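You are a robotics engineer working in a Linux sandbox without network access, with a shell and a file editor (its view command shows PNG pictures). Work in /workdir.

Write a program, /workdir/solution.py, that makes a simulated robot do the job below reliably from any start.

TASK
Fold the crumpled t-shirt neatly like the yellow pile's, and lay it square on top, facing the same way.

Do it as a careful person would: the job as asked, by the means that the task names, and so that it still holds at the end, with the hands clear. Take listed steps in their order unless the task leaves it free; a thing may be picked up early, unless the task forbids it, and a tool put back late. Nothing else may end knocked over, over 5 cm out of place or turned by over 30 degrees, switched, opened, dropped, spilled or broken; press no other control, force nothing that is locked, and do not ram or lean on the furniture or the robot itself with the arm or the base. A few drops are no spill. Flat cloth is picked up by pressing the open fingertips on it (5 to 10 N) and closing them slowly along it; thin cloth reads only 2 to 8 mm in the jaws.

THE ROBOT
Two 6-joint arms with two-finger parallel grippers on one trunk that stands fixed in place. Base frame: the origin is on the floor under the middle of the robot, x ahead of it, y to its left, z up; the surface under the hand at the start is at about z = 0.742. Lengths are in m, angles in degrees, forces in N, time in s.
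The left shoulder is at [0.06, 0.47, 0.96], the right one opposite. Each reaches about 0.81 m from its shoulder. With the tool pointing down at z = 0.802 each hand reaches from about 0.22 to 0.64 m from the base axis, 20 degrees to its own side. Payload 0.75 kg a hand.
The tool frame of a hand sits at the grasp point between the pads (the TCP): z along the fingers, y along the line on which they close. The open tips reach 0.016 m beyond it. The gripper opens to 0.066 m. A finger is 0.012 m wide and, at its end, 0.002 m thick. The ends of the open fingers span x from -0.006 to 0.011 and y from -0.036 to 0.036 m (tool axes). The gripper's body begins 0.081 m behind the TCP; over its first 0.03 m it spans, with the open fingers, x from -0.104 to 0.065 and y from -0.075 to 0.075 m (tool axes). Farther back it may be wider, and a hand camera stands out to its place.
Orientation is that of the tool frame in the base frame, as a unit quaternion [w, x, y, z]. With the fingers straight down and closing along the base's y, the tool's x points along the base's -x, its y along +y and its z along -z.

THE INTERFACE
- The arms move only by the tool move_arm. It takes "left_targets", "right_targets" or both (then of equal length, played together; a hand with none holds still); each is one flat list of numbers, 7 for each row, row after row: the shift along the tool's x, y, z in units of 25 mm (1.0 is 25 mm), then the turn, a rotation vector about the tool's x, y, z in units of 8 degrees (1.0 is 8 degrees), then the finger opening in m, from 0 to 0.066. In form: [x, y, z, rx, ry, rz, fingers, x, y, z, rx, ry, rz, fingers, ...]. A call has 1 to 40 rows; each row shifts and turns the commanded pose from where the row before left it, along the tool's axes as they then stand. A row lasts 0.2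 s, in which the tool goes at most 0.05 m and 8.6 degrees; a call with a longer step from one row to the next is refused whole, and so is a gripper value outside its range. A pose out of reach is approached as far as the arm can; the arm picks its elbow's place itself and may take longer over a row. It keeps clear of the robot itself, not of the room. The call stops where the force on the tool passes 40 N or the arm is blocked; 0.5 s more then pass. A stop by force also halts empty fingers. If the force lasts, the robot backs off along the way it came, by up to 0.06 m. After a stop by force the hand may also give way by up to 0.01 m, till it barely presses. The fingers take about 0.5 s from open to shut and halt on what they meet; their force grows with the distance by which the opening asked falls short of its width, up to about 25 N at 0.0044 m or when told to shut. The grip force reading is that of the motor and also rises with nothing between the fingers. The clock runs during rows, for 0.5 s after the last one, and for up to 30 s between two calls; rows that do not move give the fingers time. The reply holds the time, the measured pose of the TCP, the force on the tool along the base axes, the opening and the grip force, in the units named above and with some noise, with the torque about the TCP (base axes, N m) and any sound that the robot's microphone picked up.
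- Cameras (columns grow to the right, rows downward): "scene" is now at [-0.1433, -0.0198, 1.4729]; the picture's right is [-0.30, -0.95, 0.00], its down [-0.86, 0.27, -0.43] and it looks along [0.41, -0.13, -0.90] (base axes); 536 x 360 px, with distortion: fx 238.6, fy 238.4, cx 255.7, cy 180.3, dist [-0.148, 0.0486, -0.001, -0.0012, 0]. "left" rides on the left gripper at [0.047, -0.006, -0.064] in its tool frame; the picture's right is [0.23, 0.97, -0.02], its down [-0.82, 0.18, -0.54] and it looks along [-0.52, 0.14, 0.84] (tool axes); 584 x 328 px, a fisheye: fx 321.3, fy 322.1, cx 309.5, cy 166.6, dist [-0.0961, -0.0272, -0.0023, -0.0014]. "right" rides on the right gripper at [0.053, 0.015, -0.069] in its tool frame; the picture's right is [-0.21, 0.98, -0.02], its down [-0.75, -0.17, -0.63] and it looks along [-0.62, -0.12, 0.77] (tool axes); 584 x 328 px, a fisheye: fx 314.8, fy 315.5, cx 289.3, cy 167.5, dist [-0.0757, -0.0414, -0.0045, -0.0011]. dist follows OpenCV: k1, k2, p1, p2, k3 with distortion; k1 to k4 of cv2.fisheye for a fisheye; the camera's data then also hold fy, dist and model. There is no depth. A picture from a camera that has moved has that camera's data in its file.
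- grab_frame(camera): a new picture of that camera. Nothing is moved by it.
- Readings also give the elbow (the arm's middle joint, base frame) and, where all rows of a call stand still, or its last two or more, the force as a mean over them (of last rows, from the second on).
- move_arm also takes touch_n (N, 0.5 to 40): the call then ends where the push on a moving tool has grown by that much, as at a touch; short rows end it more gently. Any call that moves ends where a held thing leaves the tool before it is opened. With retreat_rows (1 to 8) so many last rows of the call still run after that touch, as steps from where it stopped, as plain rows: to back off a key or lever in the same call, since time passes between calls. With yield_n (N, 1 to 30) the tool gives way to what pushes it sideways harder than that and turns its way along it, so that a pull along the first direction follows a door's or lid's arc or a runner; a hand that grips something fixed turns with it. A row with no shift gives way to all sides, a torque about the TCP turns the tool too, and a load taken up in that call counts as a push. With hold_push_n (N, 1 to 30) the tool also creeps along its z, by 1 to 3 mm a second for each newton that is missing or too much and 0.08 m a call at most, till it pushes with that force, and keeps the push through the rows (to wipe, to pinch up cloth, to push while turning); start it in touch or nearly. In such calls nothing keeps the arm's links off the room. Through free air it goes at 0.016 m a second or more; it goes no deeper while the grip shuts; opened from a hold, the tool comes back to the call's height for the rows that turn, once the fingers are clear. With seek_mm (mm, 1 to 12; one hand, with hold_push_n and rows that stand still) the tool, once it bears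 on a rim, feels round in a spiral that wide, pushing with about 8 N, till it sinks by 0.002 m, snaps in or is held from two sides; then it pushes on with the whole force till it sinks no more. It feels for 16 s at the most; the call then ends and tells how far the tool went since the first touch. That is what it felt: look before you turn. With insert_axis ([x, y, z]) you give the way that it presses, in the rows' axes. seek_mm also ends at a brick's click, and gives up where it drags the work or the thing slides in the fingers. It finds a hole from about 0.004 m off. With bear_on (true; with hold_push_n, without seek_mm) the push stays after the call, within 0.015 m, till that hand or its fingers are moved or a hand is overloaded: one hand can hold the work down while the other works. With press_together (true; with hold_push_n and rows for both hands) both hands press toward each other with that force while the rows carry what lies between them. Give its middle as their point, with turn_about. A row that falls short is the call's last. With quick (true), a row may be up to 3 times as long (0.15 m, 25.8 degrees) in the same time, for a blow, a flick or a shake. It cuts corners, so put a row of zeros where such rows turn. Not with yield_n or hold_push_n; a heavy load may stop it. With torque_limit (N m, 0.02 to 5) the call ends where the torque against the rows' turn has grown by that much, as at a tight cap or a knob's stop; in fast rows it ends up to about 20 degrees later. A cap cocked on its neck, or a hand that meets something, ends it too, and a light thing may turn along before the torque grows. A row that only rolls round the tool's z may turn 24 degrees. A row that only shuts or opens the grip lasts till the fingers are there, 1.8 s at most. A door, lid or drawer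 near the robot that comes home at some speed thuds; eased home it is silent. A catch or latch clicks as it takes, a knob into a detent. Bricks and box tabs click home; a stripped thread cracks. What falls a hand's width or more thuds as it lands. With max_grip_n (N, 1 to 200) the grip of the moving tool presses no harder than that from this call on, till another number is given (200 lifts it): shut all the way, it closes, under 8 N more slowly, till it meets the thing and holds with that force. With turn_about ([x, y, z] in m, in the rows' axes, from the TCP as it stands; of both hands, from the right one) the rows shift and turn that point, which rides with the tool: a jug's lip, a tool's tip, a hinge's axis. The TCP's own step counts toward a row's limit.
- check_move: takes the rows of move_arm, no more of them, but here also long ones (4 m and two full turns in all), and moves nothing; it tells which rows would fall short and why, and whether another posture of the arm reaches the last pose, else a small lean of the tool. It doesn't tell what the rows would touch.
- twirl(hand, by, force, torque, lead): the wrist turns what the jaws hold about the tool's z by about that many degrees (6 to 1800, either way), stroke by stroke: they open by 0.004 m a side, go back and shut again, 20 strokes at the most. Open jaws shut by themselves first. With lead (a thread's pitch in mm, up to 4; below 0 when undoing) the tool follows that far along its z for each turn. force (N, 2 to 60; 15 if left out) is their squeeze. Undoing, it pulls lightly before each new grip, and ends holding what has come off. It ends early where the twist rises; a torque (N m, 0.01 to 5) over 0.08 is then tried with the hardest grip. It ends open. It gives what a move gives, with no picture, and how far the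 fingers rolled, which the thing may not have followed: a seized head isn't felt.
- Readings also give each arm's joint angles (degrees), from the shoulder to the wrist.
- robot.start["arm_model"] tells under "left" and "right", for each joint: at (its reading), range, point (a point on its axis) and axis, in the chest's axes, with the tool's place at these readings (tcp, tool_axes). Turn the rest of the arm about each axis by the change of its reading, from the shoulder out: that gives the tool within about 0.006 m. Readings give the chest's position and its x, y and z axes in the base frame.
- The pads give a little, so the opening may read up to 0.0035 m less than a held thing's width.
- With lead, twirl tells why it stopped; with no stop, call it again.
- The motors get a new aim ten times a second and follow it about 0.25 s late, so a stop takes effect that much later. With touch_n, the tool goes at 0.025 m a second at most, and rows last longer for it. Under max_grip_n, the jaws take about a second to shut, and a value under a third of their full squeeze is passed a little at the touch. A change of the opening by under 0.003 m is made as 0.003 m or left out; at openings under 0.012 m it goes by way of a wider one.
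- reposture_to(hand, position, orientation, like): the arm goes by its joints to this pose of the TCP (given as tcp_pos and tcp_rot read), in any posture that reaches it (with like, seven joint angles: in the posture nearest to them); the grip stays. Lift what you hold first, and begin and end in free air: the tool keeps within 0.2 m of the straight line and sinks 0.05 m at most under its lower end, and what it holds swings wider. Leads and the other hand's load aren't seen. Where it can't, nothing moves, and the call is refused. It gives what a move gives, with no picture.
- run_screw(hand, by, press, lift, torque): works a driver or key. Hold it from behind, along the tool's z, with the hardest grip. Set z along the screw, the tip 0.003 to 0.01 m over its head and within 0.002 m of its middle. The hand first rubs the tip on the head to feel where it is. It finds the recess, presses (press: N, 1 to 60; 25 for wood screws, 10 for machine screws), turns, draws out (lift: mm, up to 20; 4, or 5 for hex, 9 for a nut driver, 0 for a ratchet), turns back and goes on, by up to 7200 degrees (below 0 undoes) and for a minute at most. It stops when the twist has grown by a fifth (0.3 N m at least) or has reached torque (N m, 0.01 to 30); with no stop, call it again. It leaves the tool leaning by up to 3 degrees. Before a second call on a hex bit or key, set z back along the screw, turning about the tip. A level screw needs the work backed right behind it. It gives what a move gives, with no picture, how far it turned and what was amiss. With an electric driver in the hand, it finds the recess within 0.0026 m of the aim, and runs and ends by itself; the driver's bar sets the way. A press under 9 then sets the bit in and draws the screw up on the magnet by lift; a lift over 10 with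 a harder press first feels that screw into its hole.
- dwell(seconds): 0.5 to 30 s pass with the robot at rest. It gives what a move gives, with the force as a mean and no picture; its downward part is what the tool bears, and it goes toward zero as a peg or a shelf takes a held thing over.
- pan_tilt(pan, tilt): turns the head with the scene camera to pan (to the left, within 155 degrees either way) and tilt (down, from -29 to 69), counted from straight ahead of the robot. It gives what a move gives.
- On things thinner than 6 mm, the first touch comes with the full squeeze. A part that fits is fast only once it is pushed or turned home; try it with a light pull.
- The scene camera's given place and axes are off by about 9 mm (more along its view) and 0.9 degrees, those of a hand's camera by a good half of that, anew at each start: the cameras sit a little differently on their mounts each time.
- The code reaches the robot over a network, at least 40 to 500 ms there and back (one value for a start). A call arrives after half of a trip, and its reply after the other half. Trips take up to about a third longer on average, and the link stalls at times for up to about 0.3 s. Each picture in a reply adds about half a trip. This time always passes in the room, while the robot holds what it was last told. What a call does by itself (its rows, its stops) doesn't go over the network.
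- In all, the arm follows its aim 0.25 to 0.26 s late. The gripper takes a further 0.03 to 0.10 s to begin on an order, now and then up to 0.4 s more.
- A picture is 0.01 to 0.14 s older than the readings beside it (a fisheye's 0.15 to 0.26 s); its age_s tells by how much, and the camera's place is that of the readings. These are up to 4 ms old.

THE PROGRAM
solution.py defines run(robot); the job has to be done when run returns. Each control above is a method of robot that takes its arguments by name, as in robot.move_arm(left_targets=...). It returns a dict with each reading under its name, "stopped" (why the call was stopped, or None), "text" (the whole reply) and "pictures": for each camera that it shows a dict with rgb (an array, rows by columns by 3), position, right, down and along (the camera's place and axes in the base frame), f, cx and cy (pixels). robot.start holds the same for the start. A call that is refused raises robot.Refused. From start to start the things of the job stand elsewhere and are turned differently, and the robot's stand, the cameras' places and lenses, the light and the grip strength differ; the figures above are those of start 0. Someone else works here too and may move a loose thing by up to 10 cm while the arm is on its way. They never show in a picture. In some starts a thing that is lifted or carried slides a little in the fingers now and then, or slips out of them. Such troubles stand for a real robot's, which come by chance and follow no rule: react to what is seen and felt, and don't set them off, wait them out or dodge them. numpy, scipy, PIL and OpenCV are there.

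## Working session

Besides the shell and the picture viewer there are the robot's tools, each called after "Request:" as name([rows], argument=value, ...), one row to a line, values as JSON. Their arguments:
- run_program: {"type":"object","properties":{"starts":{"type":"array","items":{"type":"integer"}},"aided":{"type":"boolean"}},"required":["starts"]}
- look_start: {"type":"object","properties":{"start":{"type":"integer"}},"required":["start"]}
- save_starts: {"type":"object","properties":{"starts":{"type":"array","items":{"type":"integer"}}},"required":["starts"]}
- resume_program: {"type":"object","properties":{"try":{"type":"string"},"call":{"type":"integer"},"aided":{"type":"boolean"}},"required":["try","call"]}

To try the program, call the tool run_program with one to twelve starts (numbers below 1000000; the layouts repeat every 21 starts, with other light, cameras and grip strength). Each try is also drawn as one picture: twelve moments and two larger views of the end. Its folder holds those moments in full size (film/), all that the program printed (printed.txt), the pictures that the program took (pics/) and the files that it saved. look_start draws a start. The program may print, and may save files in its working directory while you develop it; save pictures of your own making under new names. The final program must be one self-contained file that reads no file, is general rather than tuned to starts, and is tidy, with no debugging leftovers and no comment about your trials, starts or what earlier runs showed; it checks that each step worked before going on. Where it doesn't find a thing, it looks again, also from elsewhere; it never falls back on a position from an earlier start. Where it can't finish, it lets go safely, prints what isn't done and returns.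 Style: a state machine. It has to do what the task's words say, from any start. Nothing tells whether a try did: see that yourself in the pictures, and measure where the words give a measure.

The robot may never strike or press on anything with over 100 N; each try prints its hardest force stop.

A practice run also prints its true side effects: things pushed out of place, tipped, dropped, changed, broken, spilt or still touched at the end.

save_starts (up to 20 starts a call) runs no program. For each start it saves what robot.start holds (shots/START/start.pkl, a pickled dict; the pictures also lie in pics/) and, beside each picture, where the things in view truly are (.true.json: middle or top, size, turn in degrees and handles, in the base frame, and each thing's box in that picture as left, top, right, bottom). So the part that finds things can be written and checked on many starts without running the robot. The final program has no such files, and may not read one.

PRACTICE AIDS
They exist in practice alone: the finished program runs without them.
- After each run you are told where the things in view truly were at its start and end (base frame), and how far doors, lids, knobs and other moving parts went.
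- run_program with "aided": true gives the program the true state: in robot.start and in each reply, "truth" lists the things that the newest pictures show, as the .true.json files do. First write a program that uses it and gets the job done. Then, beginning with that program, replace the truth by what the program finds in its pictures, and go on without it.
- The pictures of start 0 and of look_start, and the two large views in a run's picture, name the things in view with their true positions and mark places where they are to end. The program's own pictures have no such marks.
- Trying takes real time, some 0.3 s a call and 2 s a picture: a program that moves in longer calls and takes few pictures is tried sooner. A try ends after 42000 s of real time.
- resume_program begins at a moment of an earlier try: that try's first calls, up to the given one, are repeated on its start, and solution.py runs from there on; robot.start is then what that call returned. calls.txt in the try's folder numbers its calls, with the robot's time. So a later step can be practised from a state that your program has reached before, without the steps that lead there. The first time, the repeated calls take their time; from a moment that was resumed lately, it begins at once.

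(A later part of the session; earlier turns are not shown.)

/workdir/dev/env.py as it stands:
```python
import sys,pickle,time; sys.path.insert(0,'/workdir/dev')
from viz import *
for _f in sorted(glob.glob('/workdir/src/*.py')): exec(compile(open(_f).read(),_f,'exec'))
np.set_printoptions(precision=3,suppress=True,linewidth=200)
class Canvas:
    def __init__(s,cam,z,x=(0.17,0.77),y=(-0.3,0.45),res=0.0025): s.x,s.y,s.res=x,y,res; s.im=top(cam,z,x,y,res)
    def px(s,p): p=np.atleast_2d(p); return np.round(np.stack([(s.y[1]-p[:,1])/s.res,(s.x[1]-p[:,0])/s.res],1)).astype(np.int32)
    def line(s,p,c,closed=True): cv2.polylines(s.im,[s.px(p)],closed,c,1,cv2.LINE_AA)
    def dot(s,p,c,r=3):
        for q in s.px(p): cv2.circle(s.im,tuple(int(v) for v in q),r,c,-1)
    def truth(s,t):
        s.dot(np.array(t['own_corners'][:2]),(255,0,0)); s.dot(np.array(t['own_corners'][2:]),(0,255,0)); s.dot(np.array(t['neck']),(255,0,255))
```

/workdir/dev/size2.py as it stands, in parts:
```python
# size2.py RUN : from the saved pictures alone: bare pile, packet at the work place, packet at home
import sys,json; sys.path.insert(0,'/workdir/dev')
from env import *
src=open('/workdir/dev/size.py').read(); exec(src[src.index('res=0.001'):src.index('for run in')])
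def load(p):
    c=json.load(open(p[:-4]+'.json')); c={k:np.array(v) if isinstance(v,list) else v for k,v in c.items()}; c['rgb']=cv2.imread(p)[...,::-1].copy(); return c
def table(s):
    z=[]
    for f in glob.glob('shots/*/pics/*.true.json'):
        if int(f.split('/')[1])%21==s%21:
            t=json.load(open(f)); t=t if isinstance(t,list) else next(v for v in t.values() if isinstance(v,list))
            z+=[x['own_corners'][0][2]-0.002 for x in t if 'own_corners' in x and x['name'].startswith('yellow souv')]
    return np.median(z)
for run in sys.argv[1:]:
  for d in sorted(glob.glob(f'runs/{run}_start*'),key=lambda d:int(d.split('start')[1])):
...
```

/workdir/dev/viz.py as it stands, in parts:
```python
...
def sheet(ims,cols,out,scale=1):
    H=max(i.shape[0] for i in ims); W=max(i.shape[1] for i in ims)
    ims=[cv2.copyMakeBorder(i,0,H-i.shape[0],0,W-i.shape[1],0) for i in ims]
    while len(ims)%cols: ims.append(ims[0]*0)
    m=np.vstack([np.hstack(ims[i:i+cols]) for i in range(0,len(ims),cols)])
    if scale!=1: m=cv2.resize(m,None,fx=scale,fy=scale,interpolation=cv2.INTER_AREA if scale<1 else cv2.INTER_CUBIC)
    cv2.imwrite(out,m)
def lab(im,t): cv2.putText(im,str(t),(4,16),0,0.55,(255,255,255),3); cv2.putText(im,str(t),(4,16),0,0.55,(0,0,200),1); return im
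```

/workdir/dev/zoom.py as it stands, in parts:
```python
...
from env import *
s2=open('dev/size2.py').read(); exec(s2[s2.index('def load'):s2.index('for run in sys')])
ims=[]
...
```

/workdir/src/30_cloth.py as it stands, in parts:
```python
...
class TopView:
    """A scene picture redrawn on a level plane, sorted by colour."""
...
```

Request:
run_program(starts=[420,421,422,429,431,435,436,438,439,440,1262,1260])

```text
start 420: the program ran to its end; ended at 171 s after 95 calls; force stops 0; side effects: none; picture: runs/059_start420/film.png
truly, at the start (base frame, m): yellow souvenir t-shirt middle [0.412, 0.068, 0.77], its own corners (two of the hem, then the upper outer ends) [[0.347, 0.073, 0.744], [0.392, -0.007, 0.744], [0.427, -0.027, 0.743], [0.352, 0.14, 0.743]], the middle of its top edge [0.514, 0.068, 0.744], 20% lying open; folded yellow t-shirt middle [0.323, -0.268, 0.773], turned -83.0 degrees; folded yellow t-shirt middle [0.335, -0.26, 0.752], turned -86.0 degrees
truly, at the end (base frame, m): yellow souvenir t-shirt middle [0.332, -0.266, 0.796], its own corners (two of the hem, then the upper outer ends) [[0.425, -0.243, 0.785], [0.405, -0.269, 0.785], [0.336, -0.227, 0.795], [0.374, -0.295, 0.784]], the middle of its top edge [0.444, -0.263, 0.789], 27% lying open; folded yellow t-shirt middle [0.344, -0.267, 0.773], turned -88.0 degrees
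The shirt lies folded on the pile.

start 421: the program ran to its end; ended at 528 s after 323 calls; force stops 0; side effects: none; picture: runs/059_start421/film.png
truly, at the start (base frame, m): yellow souvenir t-shirt middle [0.494, 0.022, 0.767], its own corners (two of the hem, then the upper outer ends) [[0.432, 0.045, 0.741], [0.454, -0.044, 0.741], [0.482, -0.074, 0.74], [0.456, 0.108, 0.74]], the middle of its top edge [0.592, -0.006, 0.741], 20% lying open; folded yellow t-shirt middle [0.505, -0.301, 0.77], turned -95.0 degrees; folded yellow t-shirt middle [0.515, -0.304, 0.749], turned -98.0 degrees
truly, at the end (base frame, m): yellow souvenir t-shirt middle [0.501, -0.298, 0.792], its own corners (two of the hem, then the upper outer ends) [[0.603, -0.297, 0.783], [0.596, -0.339, 0.782], [0.516, -0.264, 0.79], [0.526, -0.324, 0.782]], the middle of its top edge [0.611, -0.305, 0.788], 29% lying open
assess: the pile is not in view
assess: the pile is not in view
assess: the pile is not in view
assess: the pile is not in view
assess: the pile is not in view
assess: the pile is not in view
The shirt lies folded on the pile.

start 422: the program ran to its end; ended at 228 s after 113 calls; force stops 0; side effects: none; picture: runs/059_start422/film.png
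truly, at the start (base frame, m): yellow souvenir t-shirt middle [0.459, -0.115, 0.768], its own corners (two of the hem, then the upper outer ends) [[0.394, -0.113, 0.741], [0.443, -0.19, 0.741], [0.479, -0.209, 0.741], [0.396, -0.045, 0.741]], the middle of its top edge [0.561, -0.11, 0.741], 20% lying open; folded yellow t-shirt middle [0.445, -0.505, 0.771], turned -88.0 degrees; folded yellow t-shirt middle [0.458, -0.496, 0.75], turned -90.0 degrees
truly, at the end (base frame, m): yellow souvenir t-shirt middle [0.418, -0.502, 0.793], its own corners (two of the hem, then the upper outer ends) [[0.481, -0.491, 0.785], [0.481, -0.506, 0.788], [0.433, -0.452, 0.797], [0.453, -0.533, 0.782]], the middle of its top edge [0.541, -0.487, 0.783], 30% lying open; folded yellow t-shirt middle [0.452, -0.498, 0.771], turned -86.0 degrees; folded yellow t-shirt middle [0.449, -0.499, 0.75], turned -87.0 degrees
The shirt lies folded on the pile.

start 429: the program ran to its end; ended at 203 s after 95 calls; force stops 0; side effects: none; picture: runs/059_start429/film.png
truly, at the start (base frame, m): yellow souvenir t-shirt middle [0.448, -0.033, 0.768], its own corners (two of the hem, then the upper outer ends) [[0.389, -0.004, 0.742], [0.402, -0.095, 0.742], [0.427, -0.127, 0.741], [0.419, 0.056, 0.741]], the middle of its top edge [0.543, -0.071, 0.742], 20% lying open; folded yellow t-shirt middle [0.392, -0.302, 0.771], turned -80.0 degrees; folded yellow t-shirt middle [0.403, -0.293, 0.75], turned -83.0 degrees
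truly, at the end (base frame, m): yellow souvenir t-shirt middle [0.378, -0.295, 0.793], its own corners (two of the hem, then the upper outer ends) [[0.45, -0.257, 0.789], [0.433, -0.308, 0.79], [0.403, -0.244, 0.798], [0.43, -0.316, 0.782]], the middle of its top edge [0.501, -0.287, 0.783], 30% lying open; folded yellow t-shirt middle [0.39, -0.298, 0.771], turned -82.0 degrees; folded yellow t-shirt middle [0.398, -0.294, 0.75], turned -82.0 degrees
The shirt lies folded on the pile.

start 431: the program ran to its end; ended at 175 s after 107 calls; force stops 0; side effects: none; picture: runs/059_start431/film.png
truly, at the start (base frame, m): yellow souvenir t-shirt middle [0.437, -0.104, 0.776], its own corners (two of the hem, then the upper outer ends) [[0.372, -0.097, 0.75], [0.414, -0.178, 0.75], [0.449, -0.2, 0.749], [0.38, -0.03, 0.749]], the middle of its top edge [0.538, -0.108, 0.75], 21% lying open; folded yellow t-shirt middle [0.47, -0.344, 0.779], turned -95.0 degrees; folded yellow t-shirt middle [0.48, -0.346, 0.758], turned -98.0 degrees
truly, at the end (base frame, m): yellow souvenir t-shirt middle [0.456, -0.333, 0.801], its own corners (two of the hem, then the upper outer ends) [[0.53, -0.33, 0.791], [0.54, -0.38, 0.791], [0.483, -0.305, 0.799], [0.489, -0.367, 0.791]], the middle of its top edge [0.574, -0.343, 0.792], 30% lying open; folded yellow t-shirt middle [0.466, -0.343, 0.779], turned -94.0 degrees
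The shirt lies folded on the pile.

start 435: the program ran to its end; ended at 191 s after 101 calls; force stops 0; side effects: none; picture: runs/059_start435/film.png
truly, at the start (base frame, m): yellow souvenir t-shirt middle [0.442, 0.008, 0.761], its own corners (two of the hem, then the upper outer ends) [[0.378, 0.022, 0.734], [0.412, -0.063, 0.734], [0.444, -0.089, 0.734], [0.393, 0.087, 0.734]], the middle of its top edge [0.543, -0.007, 0.734], 20% lying open; folded yellow t-shirt middle [0.329, -0.289, 0.764], turned -71.0 degrees; folded yellow t-shirt middle [0.338, -0.28, 0.743], turned -74.0 degrees
truly, at the end (base frame, m): yellow souvenir t-shirt middle [0.344, -0.287, 0.786], its own corners (two of the hem, then the upper outer ends) [[0.424, -0.25, 0.776], [0.427, -0.291, 0.78], [0.354, -0.232, 0.786], [0.389, -0.301, 0.775]], the middle of its top edge [0.46, -0.275, 0.776], 29% lying open; folded yellow t-shirt middle [0.354, -0.288, 0.764], turned -75.0 degrees
The shirt lies folded on the pile.

start 436: the program ran to its end; ended at 162 s after 89 calls; force stops 0; side effects: none; picture: runs/059_start436/film.png
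truly, at the start (base frame, m): yellow souvenir t-shirt middle [0.466, -0.033, 0.759], its own corners (two of the hem, then the upper outer ends) [[0.402, -0.019, 0.733], [0.437, -0.104, 0.733], [0.469, -0.129, 0.732], [0.416, 0.046, 0.732]], the middle of its top edge [0.567, -0.046, 0.733], 20% lying open; folded yellow t-shirt middle [0.339, -0.306, 0.762], turned -86.0 degrees; folded yellow t-shirt middle [0.349, -0.302, 0.741], turned -88.0 degrees
truly, at the end (base frame, m): yellow souvenir t-shirt middle [0.312, -0.305, 0.785], its own corners (two of the hem, then the upper outer ends) [[0.368, -0.305, 0.777], [0.374, -0.294, 0.786], [0.32, -0.265, 0.787], [0.364, -0.342, 0.773]], the middle of its top edge [0.442, -0.305, 0.774], 29% lying open; folded yellow t-shirt middle [0.341, -0.308, 0.762], turned -87.0 degrees; folded yellow t-shirt middle [0.348, -0.31, 0.741], turned -88.0 degrees
The shirt lies folded on the pile.

start 438: the program ran to its end; ended at 224 s after 118 calls; force stops 0; side effects: none; picture: runs/059_start438/film.png
truly, at the start (base frame, m): yellow souvenir t-shirt middle [0.464, -0.077, 0.769], its own corners (two of the hem, then the upper outer ends) [[0.399, -0.07, 0.743], [0.442, -0.151, 0.743], [0.476, -0.173, 0.743], [0.408, -0.003, 0.743]], the middle of its top edge [0.566, -0.082, 0.743], 20% lying open; folded yellow t-shirt middle [0.403, -0.37, 0.773], turned -96.0 degrees; folded yellow t-shirt middle [0.413, -0.371, 0.752], turned -99.0 degrees
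truly, at the end (base frame, m): yellow souvenir t-shirt middle [0.401, -0.351, 0.794], its own corners (two of the hem, then the upper outer ends) [[0.493, -0.339, 0.785], [0.49, -0.37, 0.788], [0.4, -0.299, 0.794], [0.443, -0.376, 0.787]], the middle of its top edge [0.509, -0.374, 0.789], 27% lying open; folded yellow t-shirt middle [0.41, -0.358, 0.773], turned -92.0 degrees; folded yellow t-shirt middle [0.42, -0.356, 0.752], turned -93.0 degrees
The shirt lies folded on the pile.

start 439: the program ran to its end; ended at 183 s after 101 calls; force stops 0; side effects: none; picture: runs/059_start439/film.png
truly, at the start (base frame, m): yellow souvenir t-shirt middle [0.427, -0.122, 0.771], its own corners (two of the hem, then the upper outer ends) [[0.37, -0.088, 0.745], [0.376, -0.18, 0.745], [0.398, -0.214, 0.744], [0.405, -0.031, 0.744]], the middle of its top edge [0.518, -0.167, 0.745], 21% lying open; folded yellow t-shirt middle [0.304, -0.479, 0.774], turned -103.0 degrees; folded yellow t-shirt middle [0.314, -0.483, 0.753], turned -106.0 degrees
truly, at the end (base frame, m): yellow souvenir t-shirt middle [0.31, -0.469, 0.795], its own corners (two of the hem, then the upper outer ends) [[0.39, -0.474, 0.788], [0.368, -0.516, 0.79], [0.345, -0.429, 0.794], [0.359, -0.513, 0.786]], the middle of its top edge [0.424, -0.508, 0.786], 29% lying open; folded yellow t-shirt middle [0.32, -0.481, 0.774], turned -105.0 degrees; folded yellow t-shirt middle [0.332, -0.487, 0.753], turned -104.0 degrees
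The shirt lies folded on the pile.

start 440: the program ran to its end; ended at 199 s after 152 calls; force stops 0; side effects: none; picture: runs/059_start440/film.png
truly, at the start (base frame, m): yellow souvenir t-shirt middle [0.39, -0.095, 0.766], its own corners (two of the hem, then the upper outer ends) [[0.34, -0.052, 0.74], [0.329, -0.143, 0.74], [0.345, -0.181, 0.739], [0.385, -0.002, 0.739]], the middle of its top edge [0.471, -0.156, 0.74], 20% lying open; folded yellow t-shirt middle [0.42, -0.518, 0.769], turned -60.0 degrees; folded yellow t-shirt middle [0.426, -0.513, 0.748], turned -63.0 degrees
truly, at the end (base frame, m): yellow souvenir t-shirt middle [0.405, 0.196, 0.75], its own corners (two of the hem, then the upper outer ends) [[0.27, -0.016, 0.741], [0.49, 0.113, 0.748], [0.491, 0.337, 0.747], [0.493, 0.055, 0.758]], the middle of its top edge [0.383, 0.279, 0.764], 44% lying open; folded yellow t-shirt middle [0.42, -0.518, 0.769], turned -60.0 degrees; folded yellow t-shirt middle [0.426, -0.513, 0.748], turned -63.0 degrees
assess: the loose shirt is not in view
assess: the loose shirt is not in view
assess: the loose shirt is not in view
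assess: the loose shirt is not in view
stretch: the trailing corner can't be taken
assess: the loose shirt is not in view
assess: the loose shirt is not in view
assess: the loose shirt is not in view
Not done: the shirt does not lie folded on the pile (the shirt and the pile were not found).

start 1262: the program ran to its end; ended at 259 s after 121 calls; force stops 0; side effects: none; picture: runs/059_start1262/film.png
truly, at the start (base frame, m): yellow souvenir t-shirt middle [0.459, -0.115, 0.768], its own corners (two of the hem, then the upper outer ends) [[0.394, -0.113, 0.741], [0.443, -0.19, 0.741], [0.479, -0.209, 0.741], [0.396, -0.046, 0.741]], the middle of its top edge [0.561, -0.11, 0.741], 20% lying open; folded yellow t-shirt middle [0.445, -0.505, 0.771], turned -88.0 degrees; folded yellow t-shirt middle [0.457, -0.497, 0.75], turned -90.0 degrees
truly, at the end (base frame, m): yellow souvenir t-shirt middle [0.424, -0.517, 0.791], its own corners (two of the hem, then the upper outer ends) [[0.503, -0.487, 0.783], [0.518, -0.544, 0.791], [0.438, -0.505, 0.787], [0.468, -0.531, 0.782]], the middle of its top edge [0.539, -0.524, 0.784], 31% lying open; folded yellow t-shirt middle [0.444, -0.511, 0.771], turned -89.0 degrees; folded yellow t-shirt middle [0.454, -0.505, 0.75], turned -89.0 degrees
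take_crease: a pinch took the upper half only
The shirt lies folded on the pile.

start 1260: the program ran to its end; ended at 218 s after 95 calls; force stops 0; side effects: none; picture: runs/059_start1260/film.png
truly, at the start (base frame, m): yellow souvenir t-shirt middle [0.412, 0.068, 0.77], its own corners (two of the hem, then the upper outer ends) [[0.347, 0.073, 0.744], [0.392, -0.007, 0.744], [0.427, -0.027, 0.743], [0.352, 0.14, 0.743]], the middle of its top edge [0.514, 0.068, 0.744], 20% lying open; folded yellow t-shirt middle [0.323, -0.268, 0.773], turned -83.0 degrees; folded yellow t-shirt middle [0.335, -0.26, 0.752], turned -86.0 degrees
truly, at the end (base frame, m): yellow souvenir t-shirt middle [0.329, -0.269, 0.795], its own corners (two of the hem, then the upper outer ends) [[0.419, -0.243, 0.785], [0.41, -0.273, 0.79], [0.333, -0.224, 0.793], [0.368, -0.301, 0.785]], the middle of its top edge [0.441, -0.268, 0.786], 29% lying open; folded yellow t-shirt middle [0.341, -0.273, 0.773], turned -90.0 degrees
The shirt lies folded on the pile.
```

```bash
cd /workdir; cat > dev/masks.py <<'E'
# masks.py RUN start [idx..] : top views with colour classes
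import sys,json; sys.path.insert(0,'/workdir/dev')
from env import *
s2=open('dev/size2.py').read(); exec(s2[s2.index('def load'):s2.index('for run in sys')])
ims=[]
for a in sys.argv[1:]:
    run,s,n=a.split(':'); c=load(f'runs/{run}_start{s}/pics/{int(n):03d}_scene.png'); zt=table(int(s))
    V=TopView(c,zt+float(os.environ.get('H',0.006))); im=V.rgb[...,::-1].astype(np.uint8); m=im//3
    m[V.table]+=40; m[V.yellow]=(0,220,220); m[V.red]=(0,0,255); m[V.dark&V.table]=(0,140,0)
    for x in (im,m): x=np.ascontiguousarray(x[::-1,::-1]); lab(x,a); ims.append(x)
sheet(ims,int(os.environ.get('COLS',2)),'m1.png')
E
ls runs/059_start440/pics/*scene.png | xargs -n1 basename | tr '\n' ' '; echo; ls runs/059_start421/pics/*scene.png | xargs -n1 basename | cut -c1-3| tr '\n' ' '
```

```text
000_scene.png 004_scene.png 006_scene.png 008_scene.png 010_scene.png 012_scene.png 014_scene.png 016_scene.png 022_scene.png 041_scene.png 043_scene.png 045_scene.png 047_scene.png 049_scene.png 051_scene.png 053_scene.png 055_scene.png 057_scene.png 059_scene.png 061_scene.png 063_scene.png 065_scene.png 067_scene.png 069_scene.png 079_scene.png 092_scene.png 094_scene.png 096_scene.png 098_scene.png 100_scene.png 102_scene.png 104_scene.png 106_scene.png 108_scene.png 110_scene.png 112_scene.png 114_scene.png 116_scene.png 118_scene.png 120_scene.png 129_scene.png 133_scene.png 135_scene.png 137_scene.png 139_scene.png 141_scene.png 143_scene.png 145_scene.png 147_scene.png 149_scene.png 151_scene.png 153_scene.png 155_scene.png 157_scene.png 159_scene.png 161_scene.png 162_scene.png 
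000 004 006 008 010 012 014 016 022 041 043 045 047 049 051 053 055 068 080 090 103 105 107 109 111 113 115 117 130 139 152 170 182 191 203 215 227 229 231 233 235 237 239 241 243 245 247 249 251 253 255 257 259 261 263 265 267 269 281 292 294 296 298 300 302 304 306 312 318 319 333 337 343 349 350 
```

View /workdir/runs/059_start440/film.png

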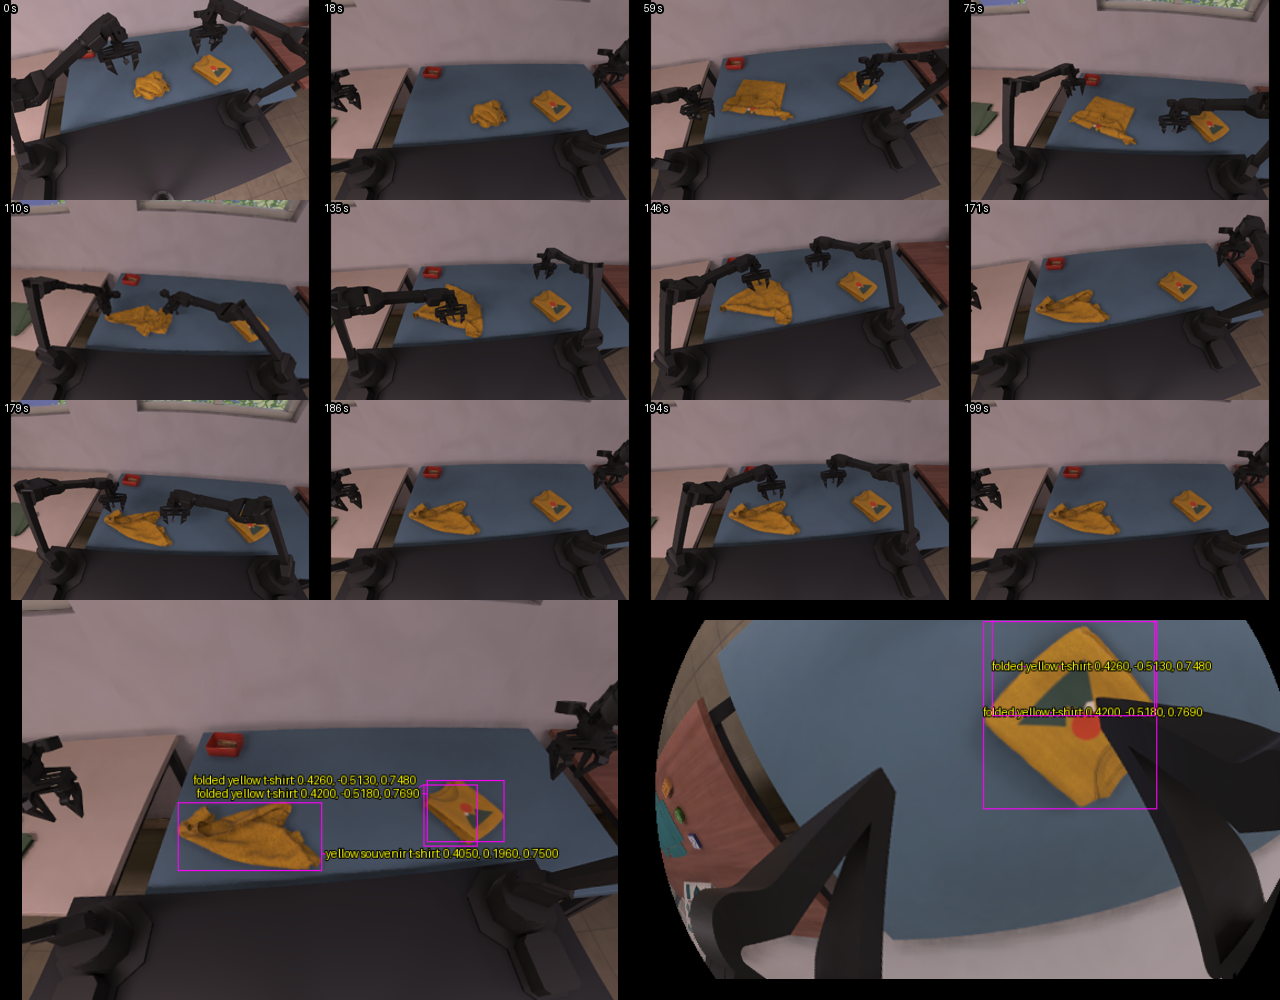

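View /workdir/runs/059_start421/film.png

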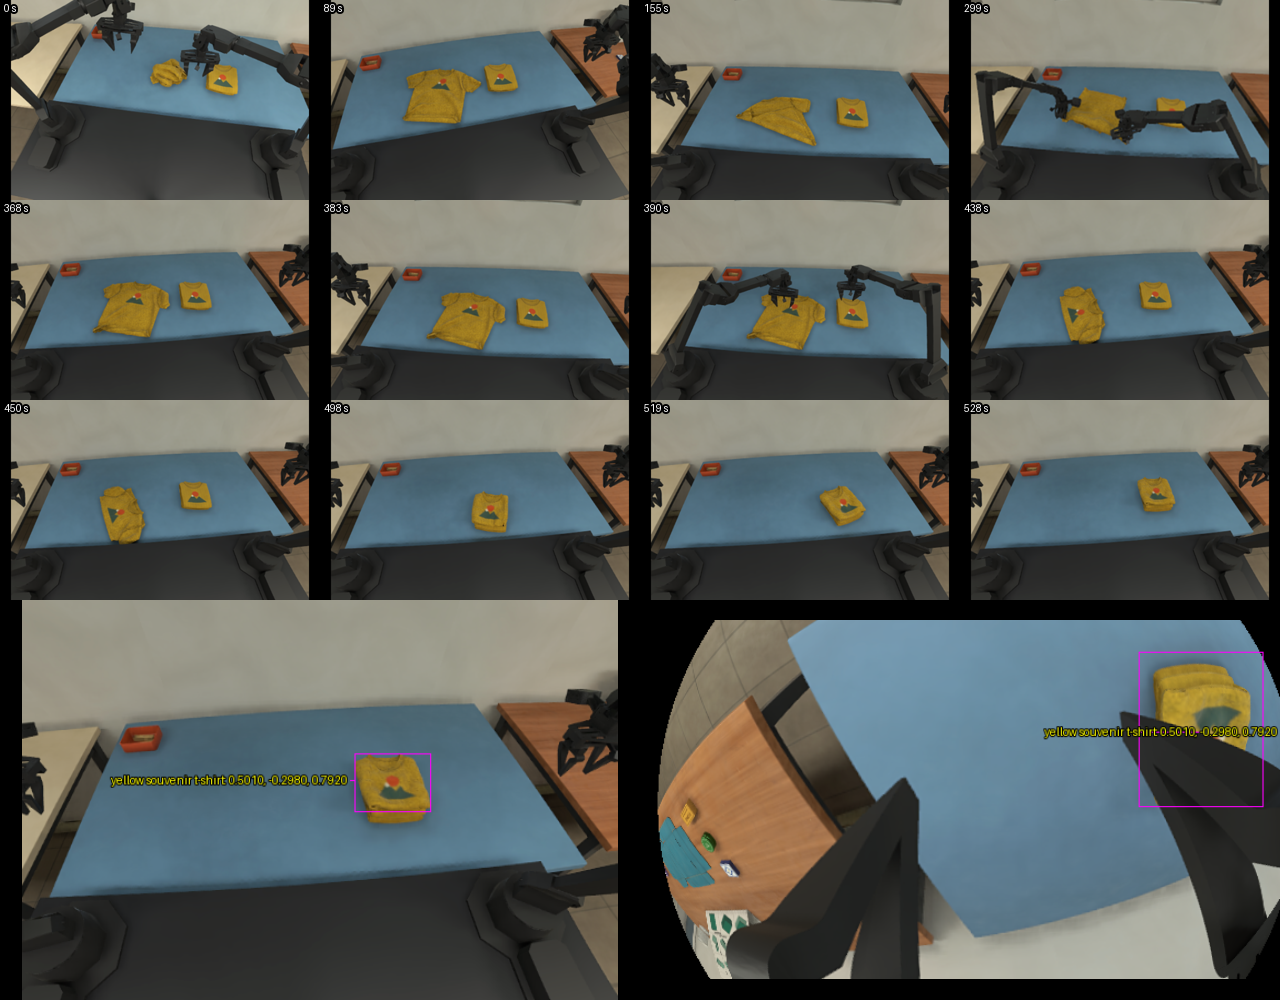

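```bash
cd /workdir && H=0.04 python3 dev/masks.py 059:440:22 059:440:41 059:421:22 059:421:41 059:421:103
```

```text
(no output)
```

View /workdir/m1.png

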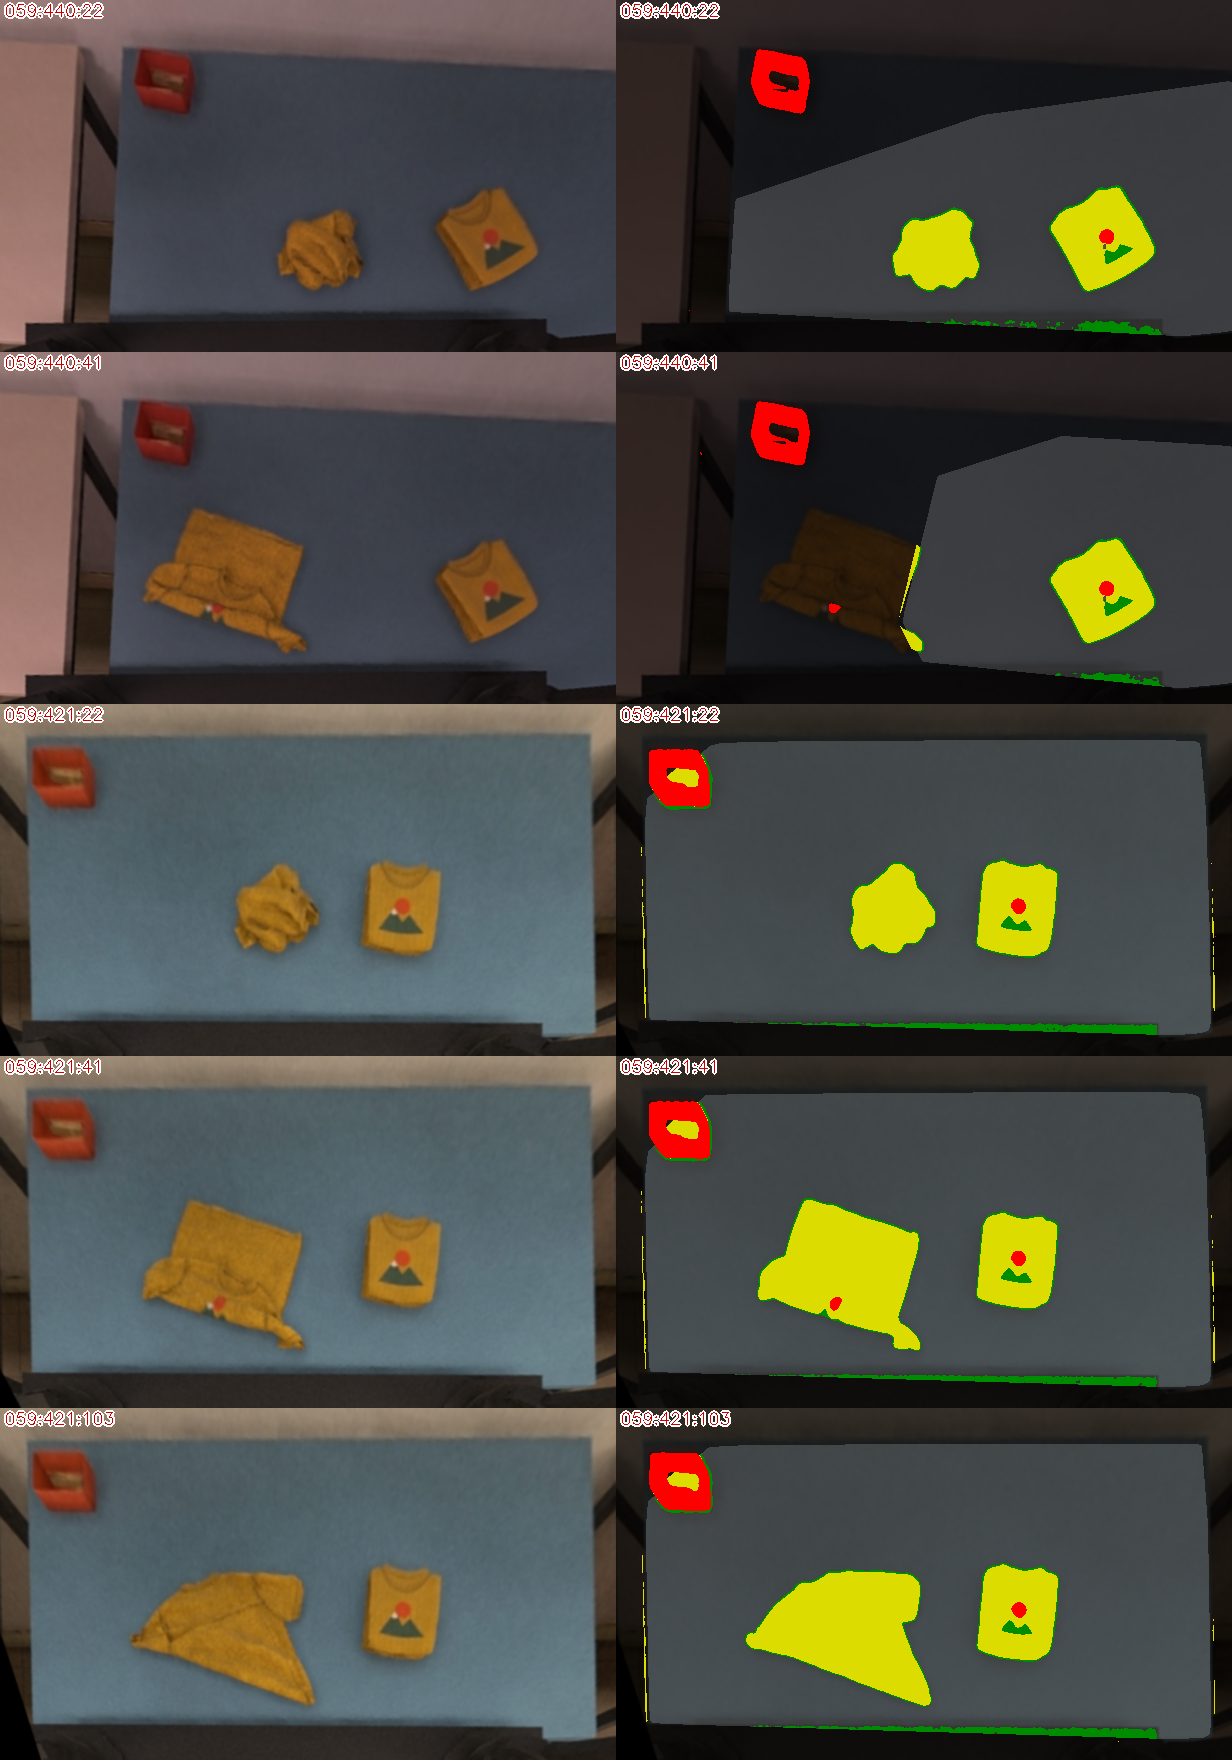

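Request:
save_starts(starts=[5000,5001,5002,5003,5004,5005,5006,5007,5008,5009,5010,5011,5012,5013,5014,5015,5016,5017,5018,5019])

```text
shots/5000: start.pkl, pics/000_scene.true.json, pics/000_right.true.json, pics/000_left.true.json
shots/5001: start.pkl, pics/000_scene.true.json, pics/000_right.true.json, pics/000_left.true.json
shots/5002: start.pkl, pics/000_scene.true.json, pics/000_right.true.json, pics/000_left.true.json
shots/5003: start.pkl, pics/000_scene.true.json, pics/000_right.true.json, pics/000_left.true.json
shots/5004: start.pkl, pics/000_scene.true.json, pics/000_right.true.json, pics/000_left.true.json
shots/5005: start.pkl, pics/000_scene.true.json, pics/000_right.true.json, pics/000_left.true.json
shots/5006: start.pkl, pics/000_scene.true.json, pics/000_right.true.json, pics/000_left.true.json
shots/5007: start.pkl, pics/000_scene.true.json, pics/000_right.true.json, pics/000_left.true.json
shots/5008: start.pkl, pics/000_scene.true.json, pics/000_right.true.json, pics/000_left.true.json
shots/5009: start.pkl, pics/000_scene.true.json, pics/000_right.true.json, pics/000_left.true.json
shots/5010: start.pkl, pics/000_scene.true.json, pics/000_right.true.json, pics/000_left.true.json
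shots/5011: start.pkl, pics/000_scene.true.json, pics/000_right.true.json, pics/000_left.true.json
shots/5012: start.pkl, pics/000_scene.true.json, pics/000_right.true.json, pics/000_left.true.json
shots/5013: start.pkl, pics/000_scene.true.json, pics/000_right.true.json, pics/000_left.true.json
shots/5014: start.pkl, pics/000_scene.true.json, pics/000_right.true.json, pics/000_left.true.json
shots/5015: start.pkl, pics/000_scene.true.json, pics/000_right.true.json, pics/000_left.true.json
shots/5016: start.pkl, pics/000_scene.true.json, pics/000_right.true.json, pics/000_left.true.json
shots/5017: start.pkl, pics/000_scene.true.json, pics/000_right.true.json, pics/000_left.true.json
shots/5018: start.pkl, pics/000_scene.true.json, pics/000_right.true.json, pics/000_left.true.json
shots/5019: start.pkl, pics/000_scene.true.json, pics/000_right.true.json, pics/000_left.true.json
```

```bash
cd /workdir; python3 dev/size2.py 059; ls shots/5000 shots/5000/pics; cat shots/5000/pics/000_scene.true.json | head -c 1500
```

```text
059_start420   | L   89 R  -93 W  182 far  107 near -120 | L  100 R  -94 W  194 far  114 near -133 | L  100 R -103 W  203 far  110 near -133 | sun [5. 2.] turn 4
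059_start421   | L   87 R  -92 W  179 far  104 near -125 | L  104 R  -94 W  198 far  126 near -137 | L  103 R  -99 W  202 far  124 near -137 | sun [-7.  1.] turn -1
059_start422   | L   90 R  -92 W  182 far  107 near -120 | L   97 R -101 W  198 far   96 near -151 | L   95 R -112 W  207 far   96 near -151 | sun [-3. -6.] turn 6
059_start429   | L   92 R  -92 W  184 far  108 near -124 | L  107 R -100 W  207 far  115 near -136 | L  106 R -103 W  209 far  116 near -136 | sun [14. -6.] turn 4
059_start431   | L   86 R  -90 W  176 far  104 near -119 | L  101 R  -91 W  192 far  109 near -130 | L  101 R  -94 W  195 far  107 near -130 | sun [3. 3.] turn -3
059_start435   | L   89 R  -91 W  180 far  107 near -118 | L  100 R  -95 W  195 far  117 near -130 | L   99 R  -97 W  196 far  115 near -130 | sun [ 7. -6.] turn -1
059_start436   | L   91 R  -93 W  184 far  107 near -121 | L  100 R  -96 W  196 far  103 near -134 | L  100 R -103 W  203 far  103 near -133 | sun [ 2. -2.] turn 4
059_start438   | L   92 R  -92 W  184 far  109 near -120 | L  105 R  -89 W  194 far  112 near -133 | L  105 R  -91 W  196 far  112 near -133 | sun [ 2. -7.] turn 1
059_start439   | L   91 R  -92 W  183 far  110 near -120 | L  110 R  -89 W  199 far  118 near -132 | L  110 R  -92 W  202 far  116 near -132 | sun [ 2. -1.] turn 2
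runs/059_start440 no packet
059_start1260  | L   90 R  -91 W  181 far  107 near -120 | L  105 R  -96 W  201 far  114 near -132 | L  106 R -102 W  208 far  113 near -132 | sun [1. 1.] turn 4
059_start1262  | L   88 R  -91 W  179 far  106 near -121 | L  104 R -108 W  212 far  105 near -132 | L   98 R -120 W  218 far  102 near -132 | sun [-10. -12.] turn 2
shots/5000:
pics
start.pkl

shots/5000/pics:
000_left.json
000_left.png
000_left.true.json
000_right.json
000_right.png
000_right.true.json
000_scene.json
000_scene.png
000_scene.true.json
{"time_s": 0.0, "things": [{"name": "yellow souvenir t-shirt", "centre": [0.459, -0.115, 0.768], "corners": [[0.352, -0.062, 0.753], [0.471, -0.226, 0.751], [0.584, -0.133, 0.747], [0.439, -0.017, 0.777]], "top_z": 0.813, "own_corners": [[0.394, -0.113, 0.741], [0.443, -0.19, 0.741], [0.479, -0.209, 0.741], [0.396, -0.046, 0.741]], "lies_open": 0.2, "neck": [0.561, -0.11, 0.741], "box": [249, 158, 308, 213]}, {"name": "folded yellow t-shirt", "centre": [0.445, -0.505, 0.771], "size": [0.189, 0.229, 0.021], "yaw": -88.0, "tilt": 0, "foot_top_z": [0.76, 0.781], "box": [353, 151, 418, 202]}, {"name": "folded yellow t-shirt", "centre": [0.457, -0.497, 0.75], "size": [0.189, 0.229, 0.021], "yaw": -90.0, "tilt": 0, "foot_top_z": [0.737, 0.762], "box": [351, 160, 413, 203]}]}
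```

View /workdir/m1.png

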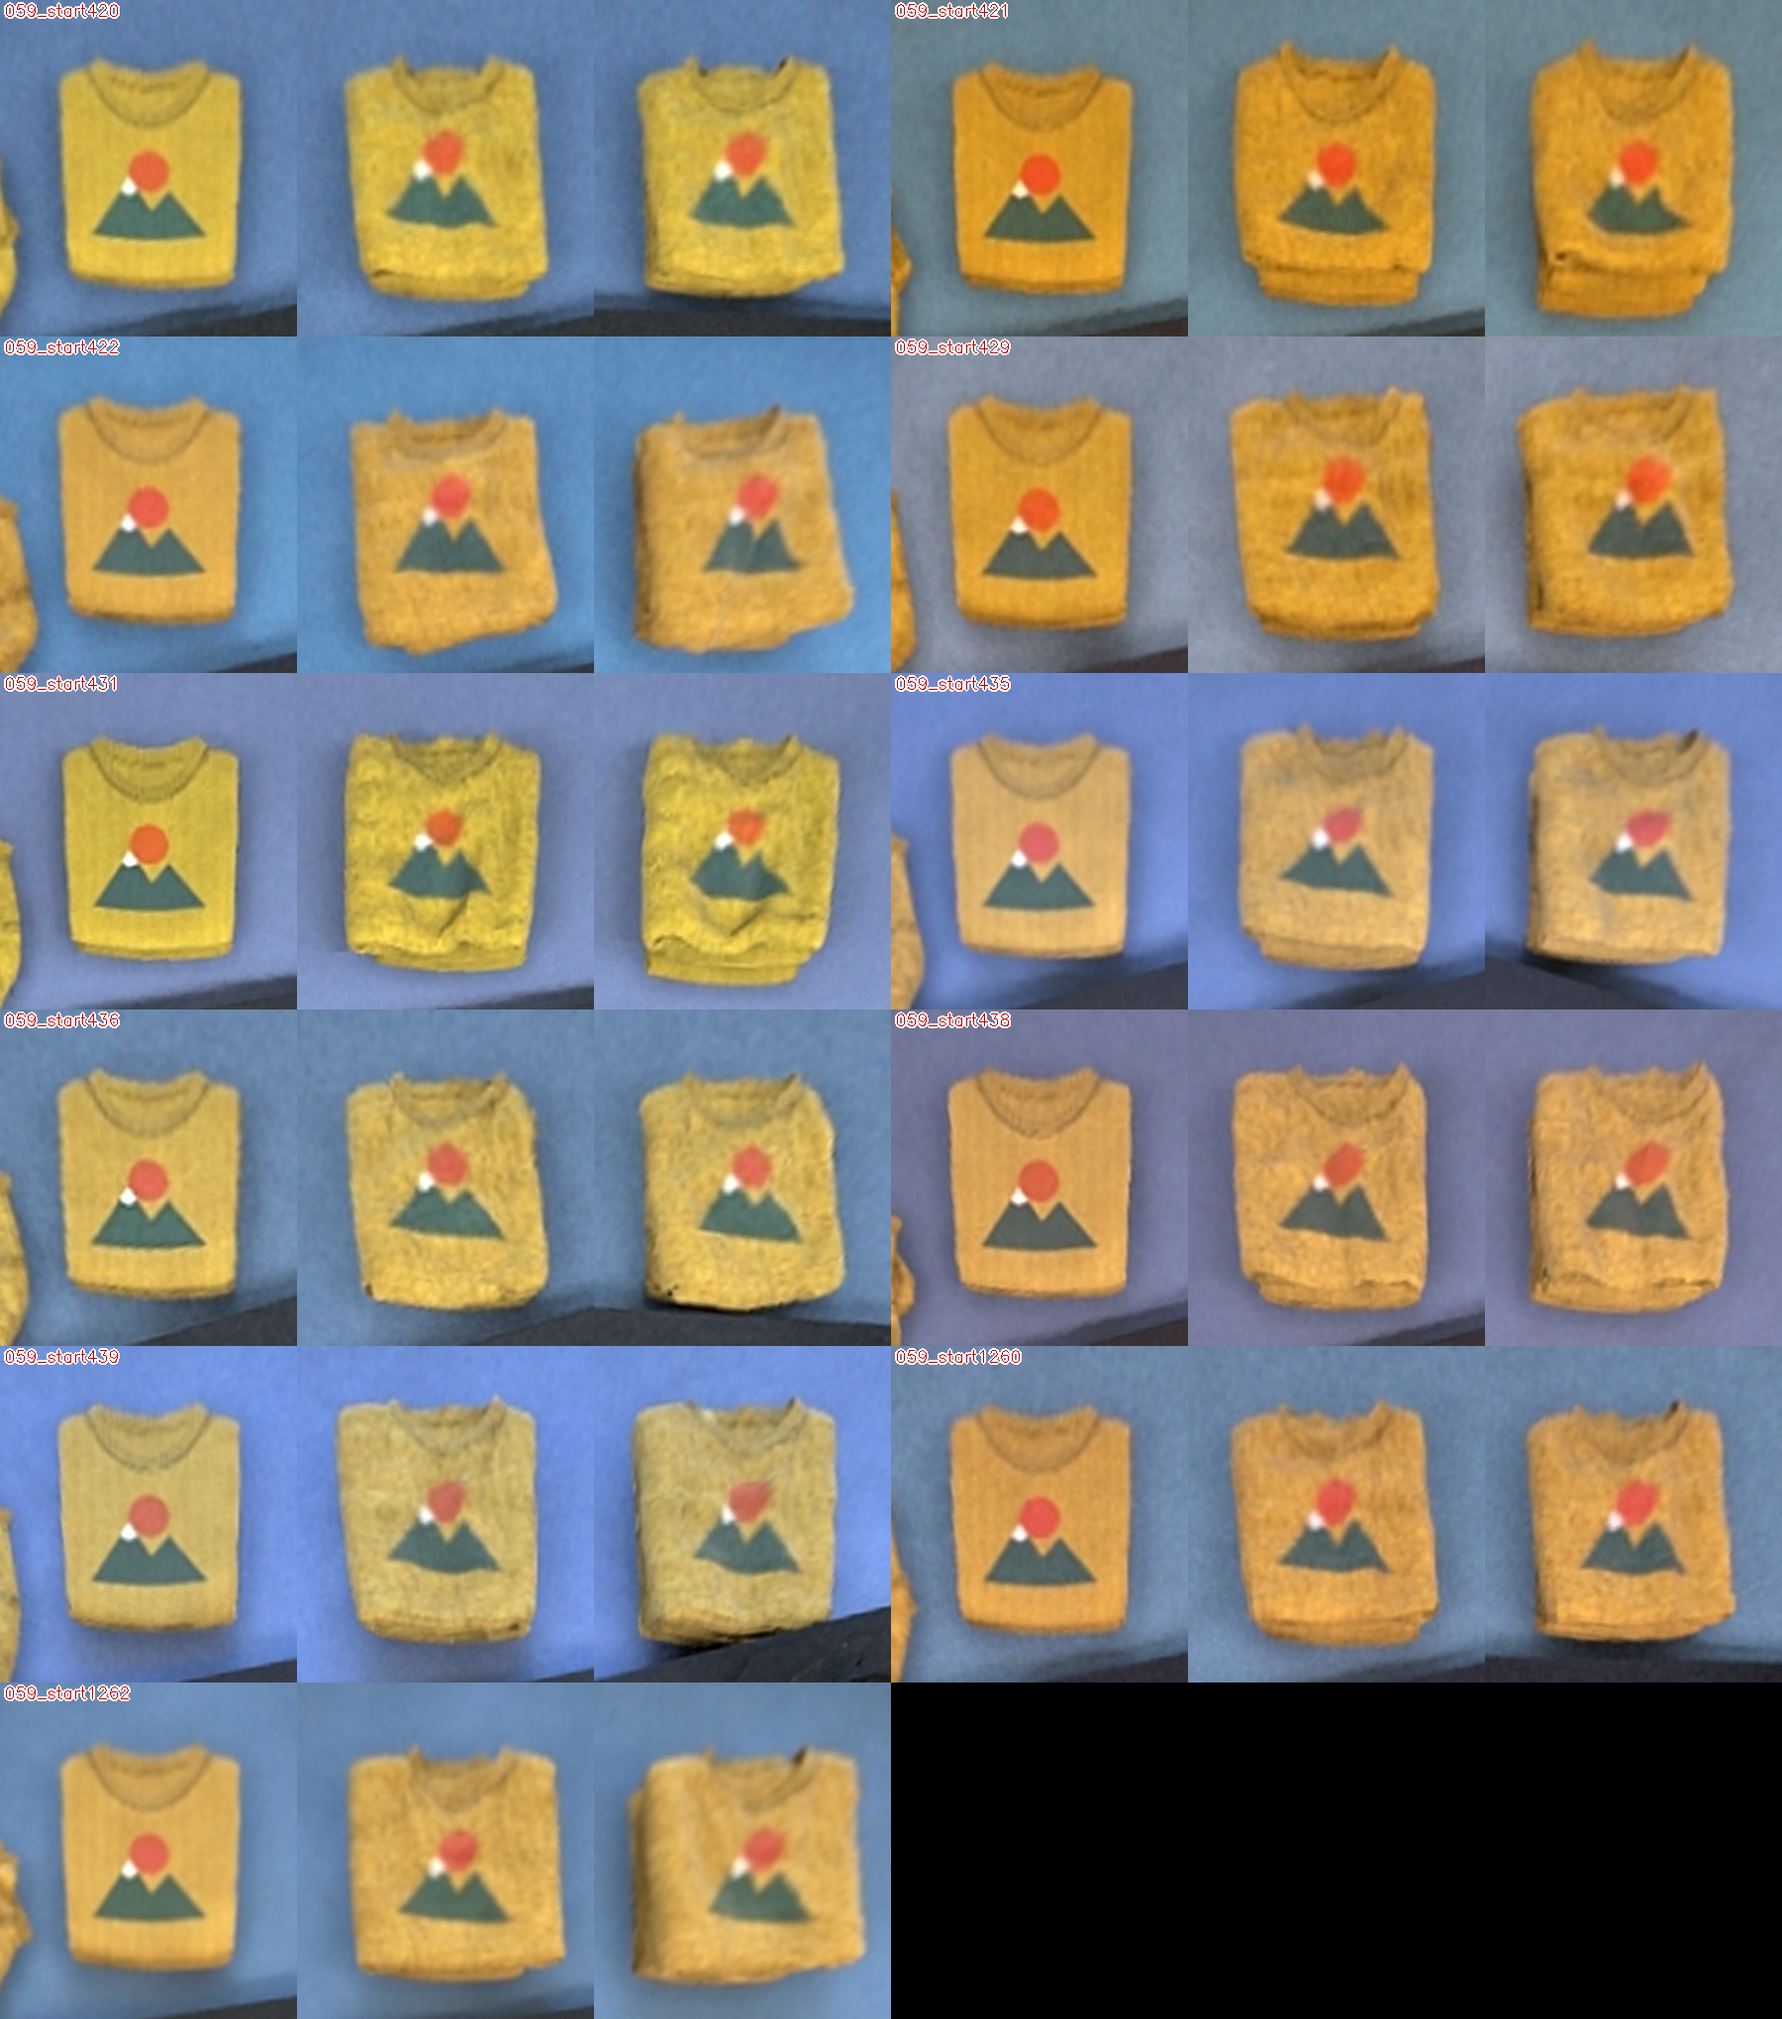

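Request:
save_starts(starts=[5020,5021,5022,5023,5024,5025,5026,5027,5028,5029,5030,5031,5032,5033,5034,5035,5036,5037,5038,5039])

```text
shots/5020: start.pkl, pics/000_scene.true.json, pics/000_right.true.json, pics/000_left.true.json
shots/5021: start.pkl, pics/000_scene.true.json, pics/000_right.true.json, pics/000_left.true.json
shots/5022: start.pkl, pics/000_scene.true.json, pics/000_right.true.json, pics/000_left.true.json
shots/5023: start.pkl, pics/000_scene.true.json, pics/000_right.true.json, pics/000_left.true.json
shots/5024: start.pkl, pics/000_scene.true.json, pics/000_right.true.json, pics/000_left.true.json
shots/5025: start.pkl, pics/000_scene.true.json, pics/000_right.true.json, pics/000_left.true.json
shots/5026: start.pkl, pics/000_scene.true.json, pics/000_right.true.json, pics/000_left.true.json
shots/5027: start.pkl, pics/000_scene.true.json, pics/000_right.true.json, pics/000_left.true.json
shots/5028: start.pkl, pics/000_scene.true.json, pics/000_right.true.json, pics/000_left.true.json
shots/5029: start.pkl, pics/000_scene.true.json, pics/000_right.true.json, pics/000_left.true.json
shots/5030: start.pkl, pics/000_scene.true.json, pics/000_right.true.json, pics/000_left.true.json
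shots/5031: start.pkl, pics/000_scene.true.json, pics/000_right.true.json, pics/000_left.true.json
shots/5032: start.pkl, pics/000_scene.true.json, pics/000_right.true.json, pics/000_left.true.json
shots/5033: start.pkl, pics/000_scene.true.json, pics/000_right.true.json, pics/000_left.true.json
shots/5034: start.pkl, pics/000_scene.true.json, pics/000_right.true.json, pics/000_left.true.json
shots/5035: start.pkl, pics/000_scene.true.json, pics/000_right.true.json, pics/000_left.true.json
shots/5036: start.pkl, pics/000_scene.true.json, pics/000_right.true.json, pics/000_left.true.json
shots/5037: start.pkl, pics/000_scene.true.json, pics/000_right.true.json, pics/000_left.true.json
shots/5038: start.pkl, pics/000_scene.true.json, pics/000_right.true.json, pics/000_left.true.json
shots/5039: start.pkl, pics/000_scene.true.json, pics/000_right.true.json, pics/000_left.true.json
```

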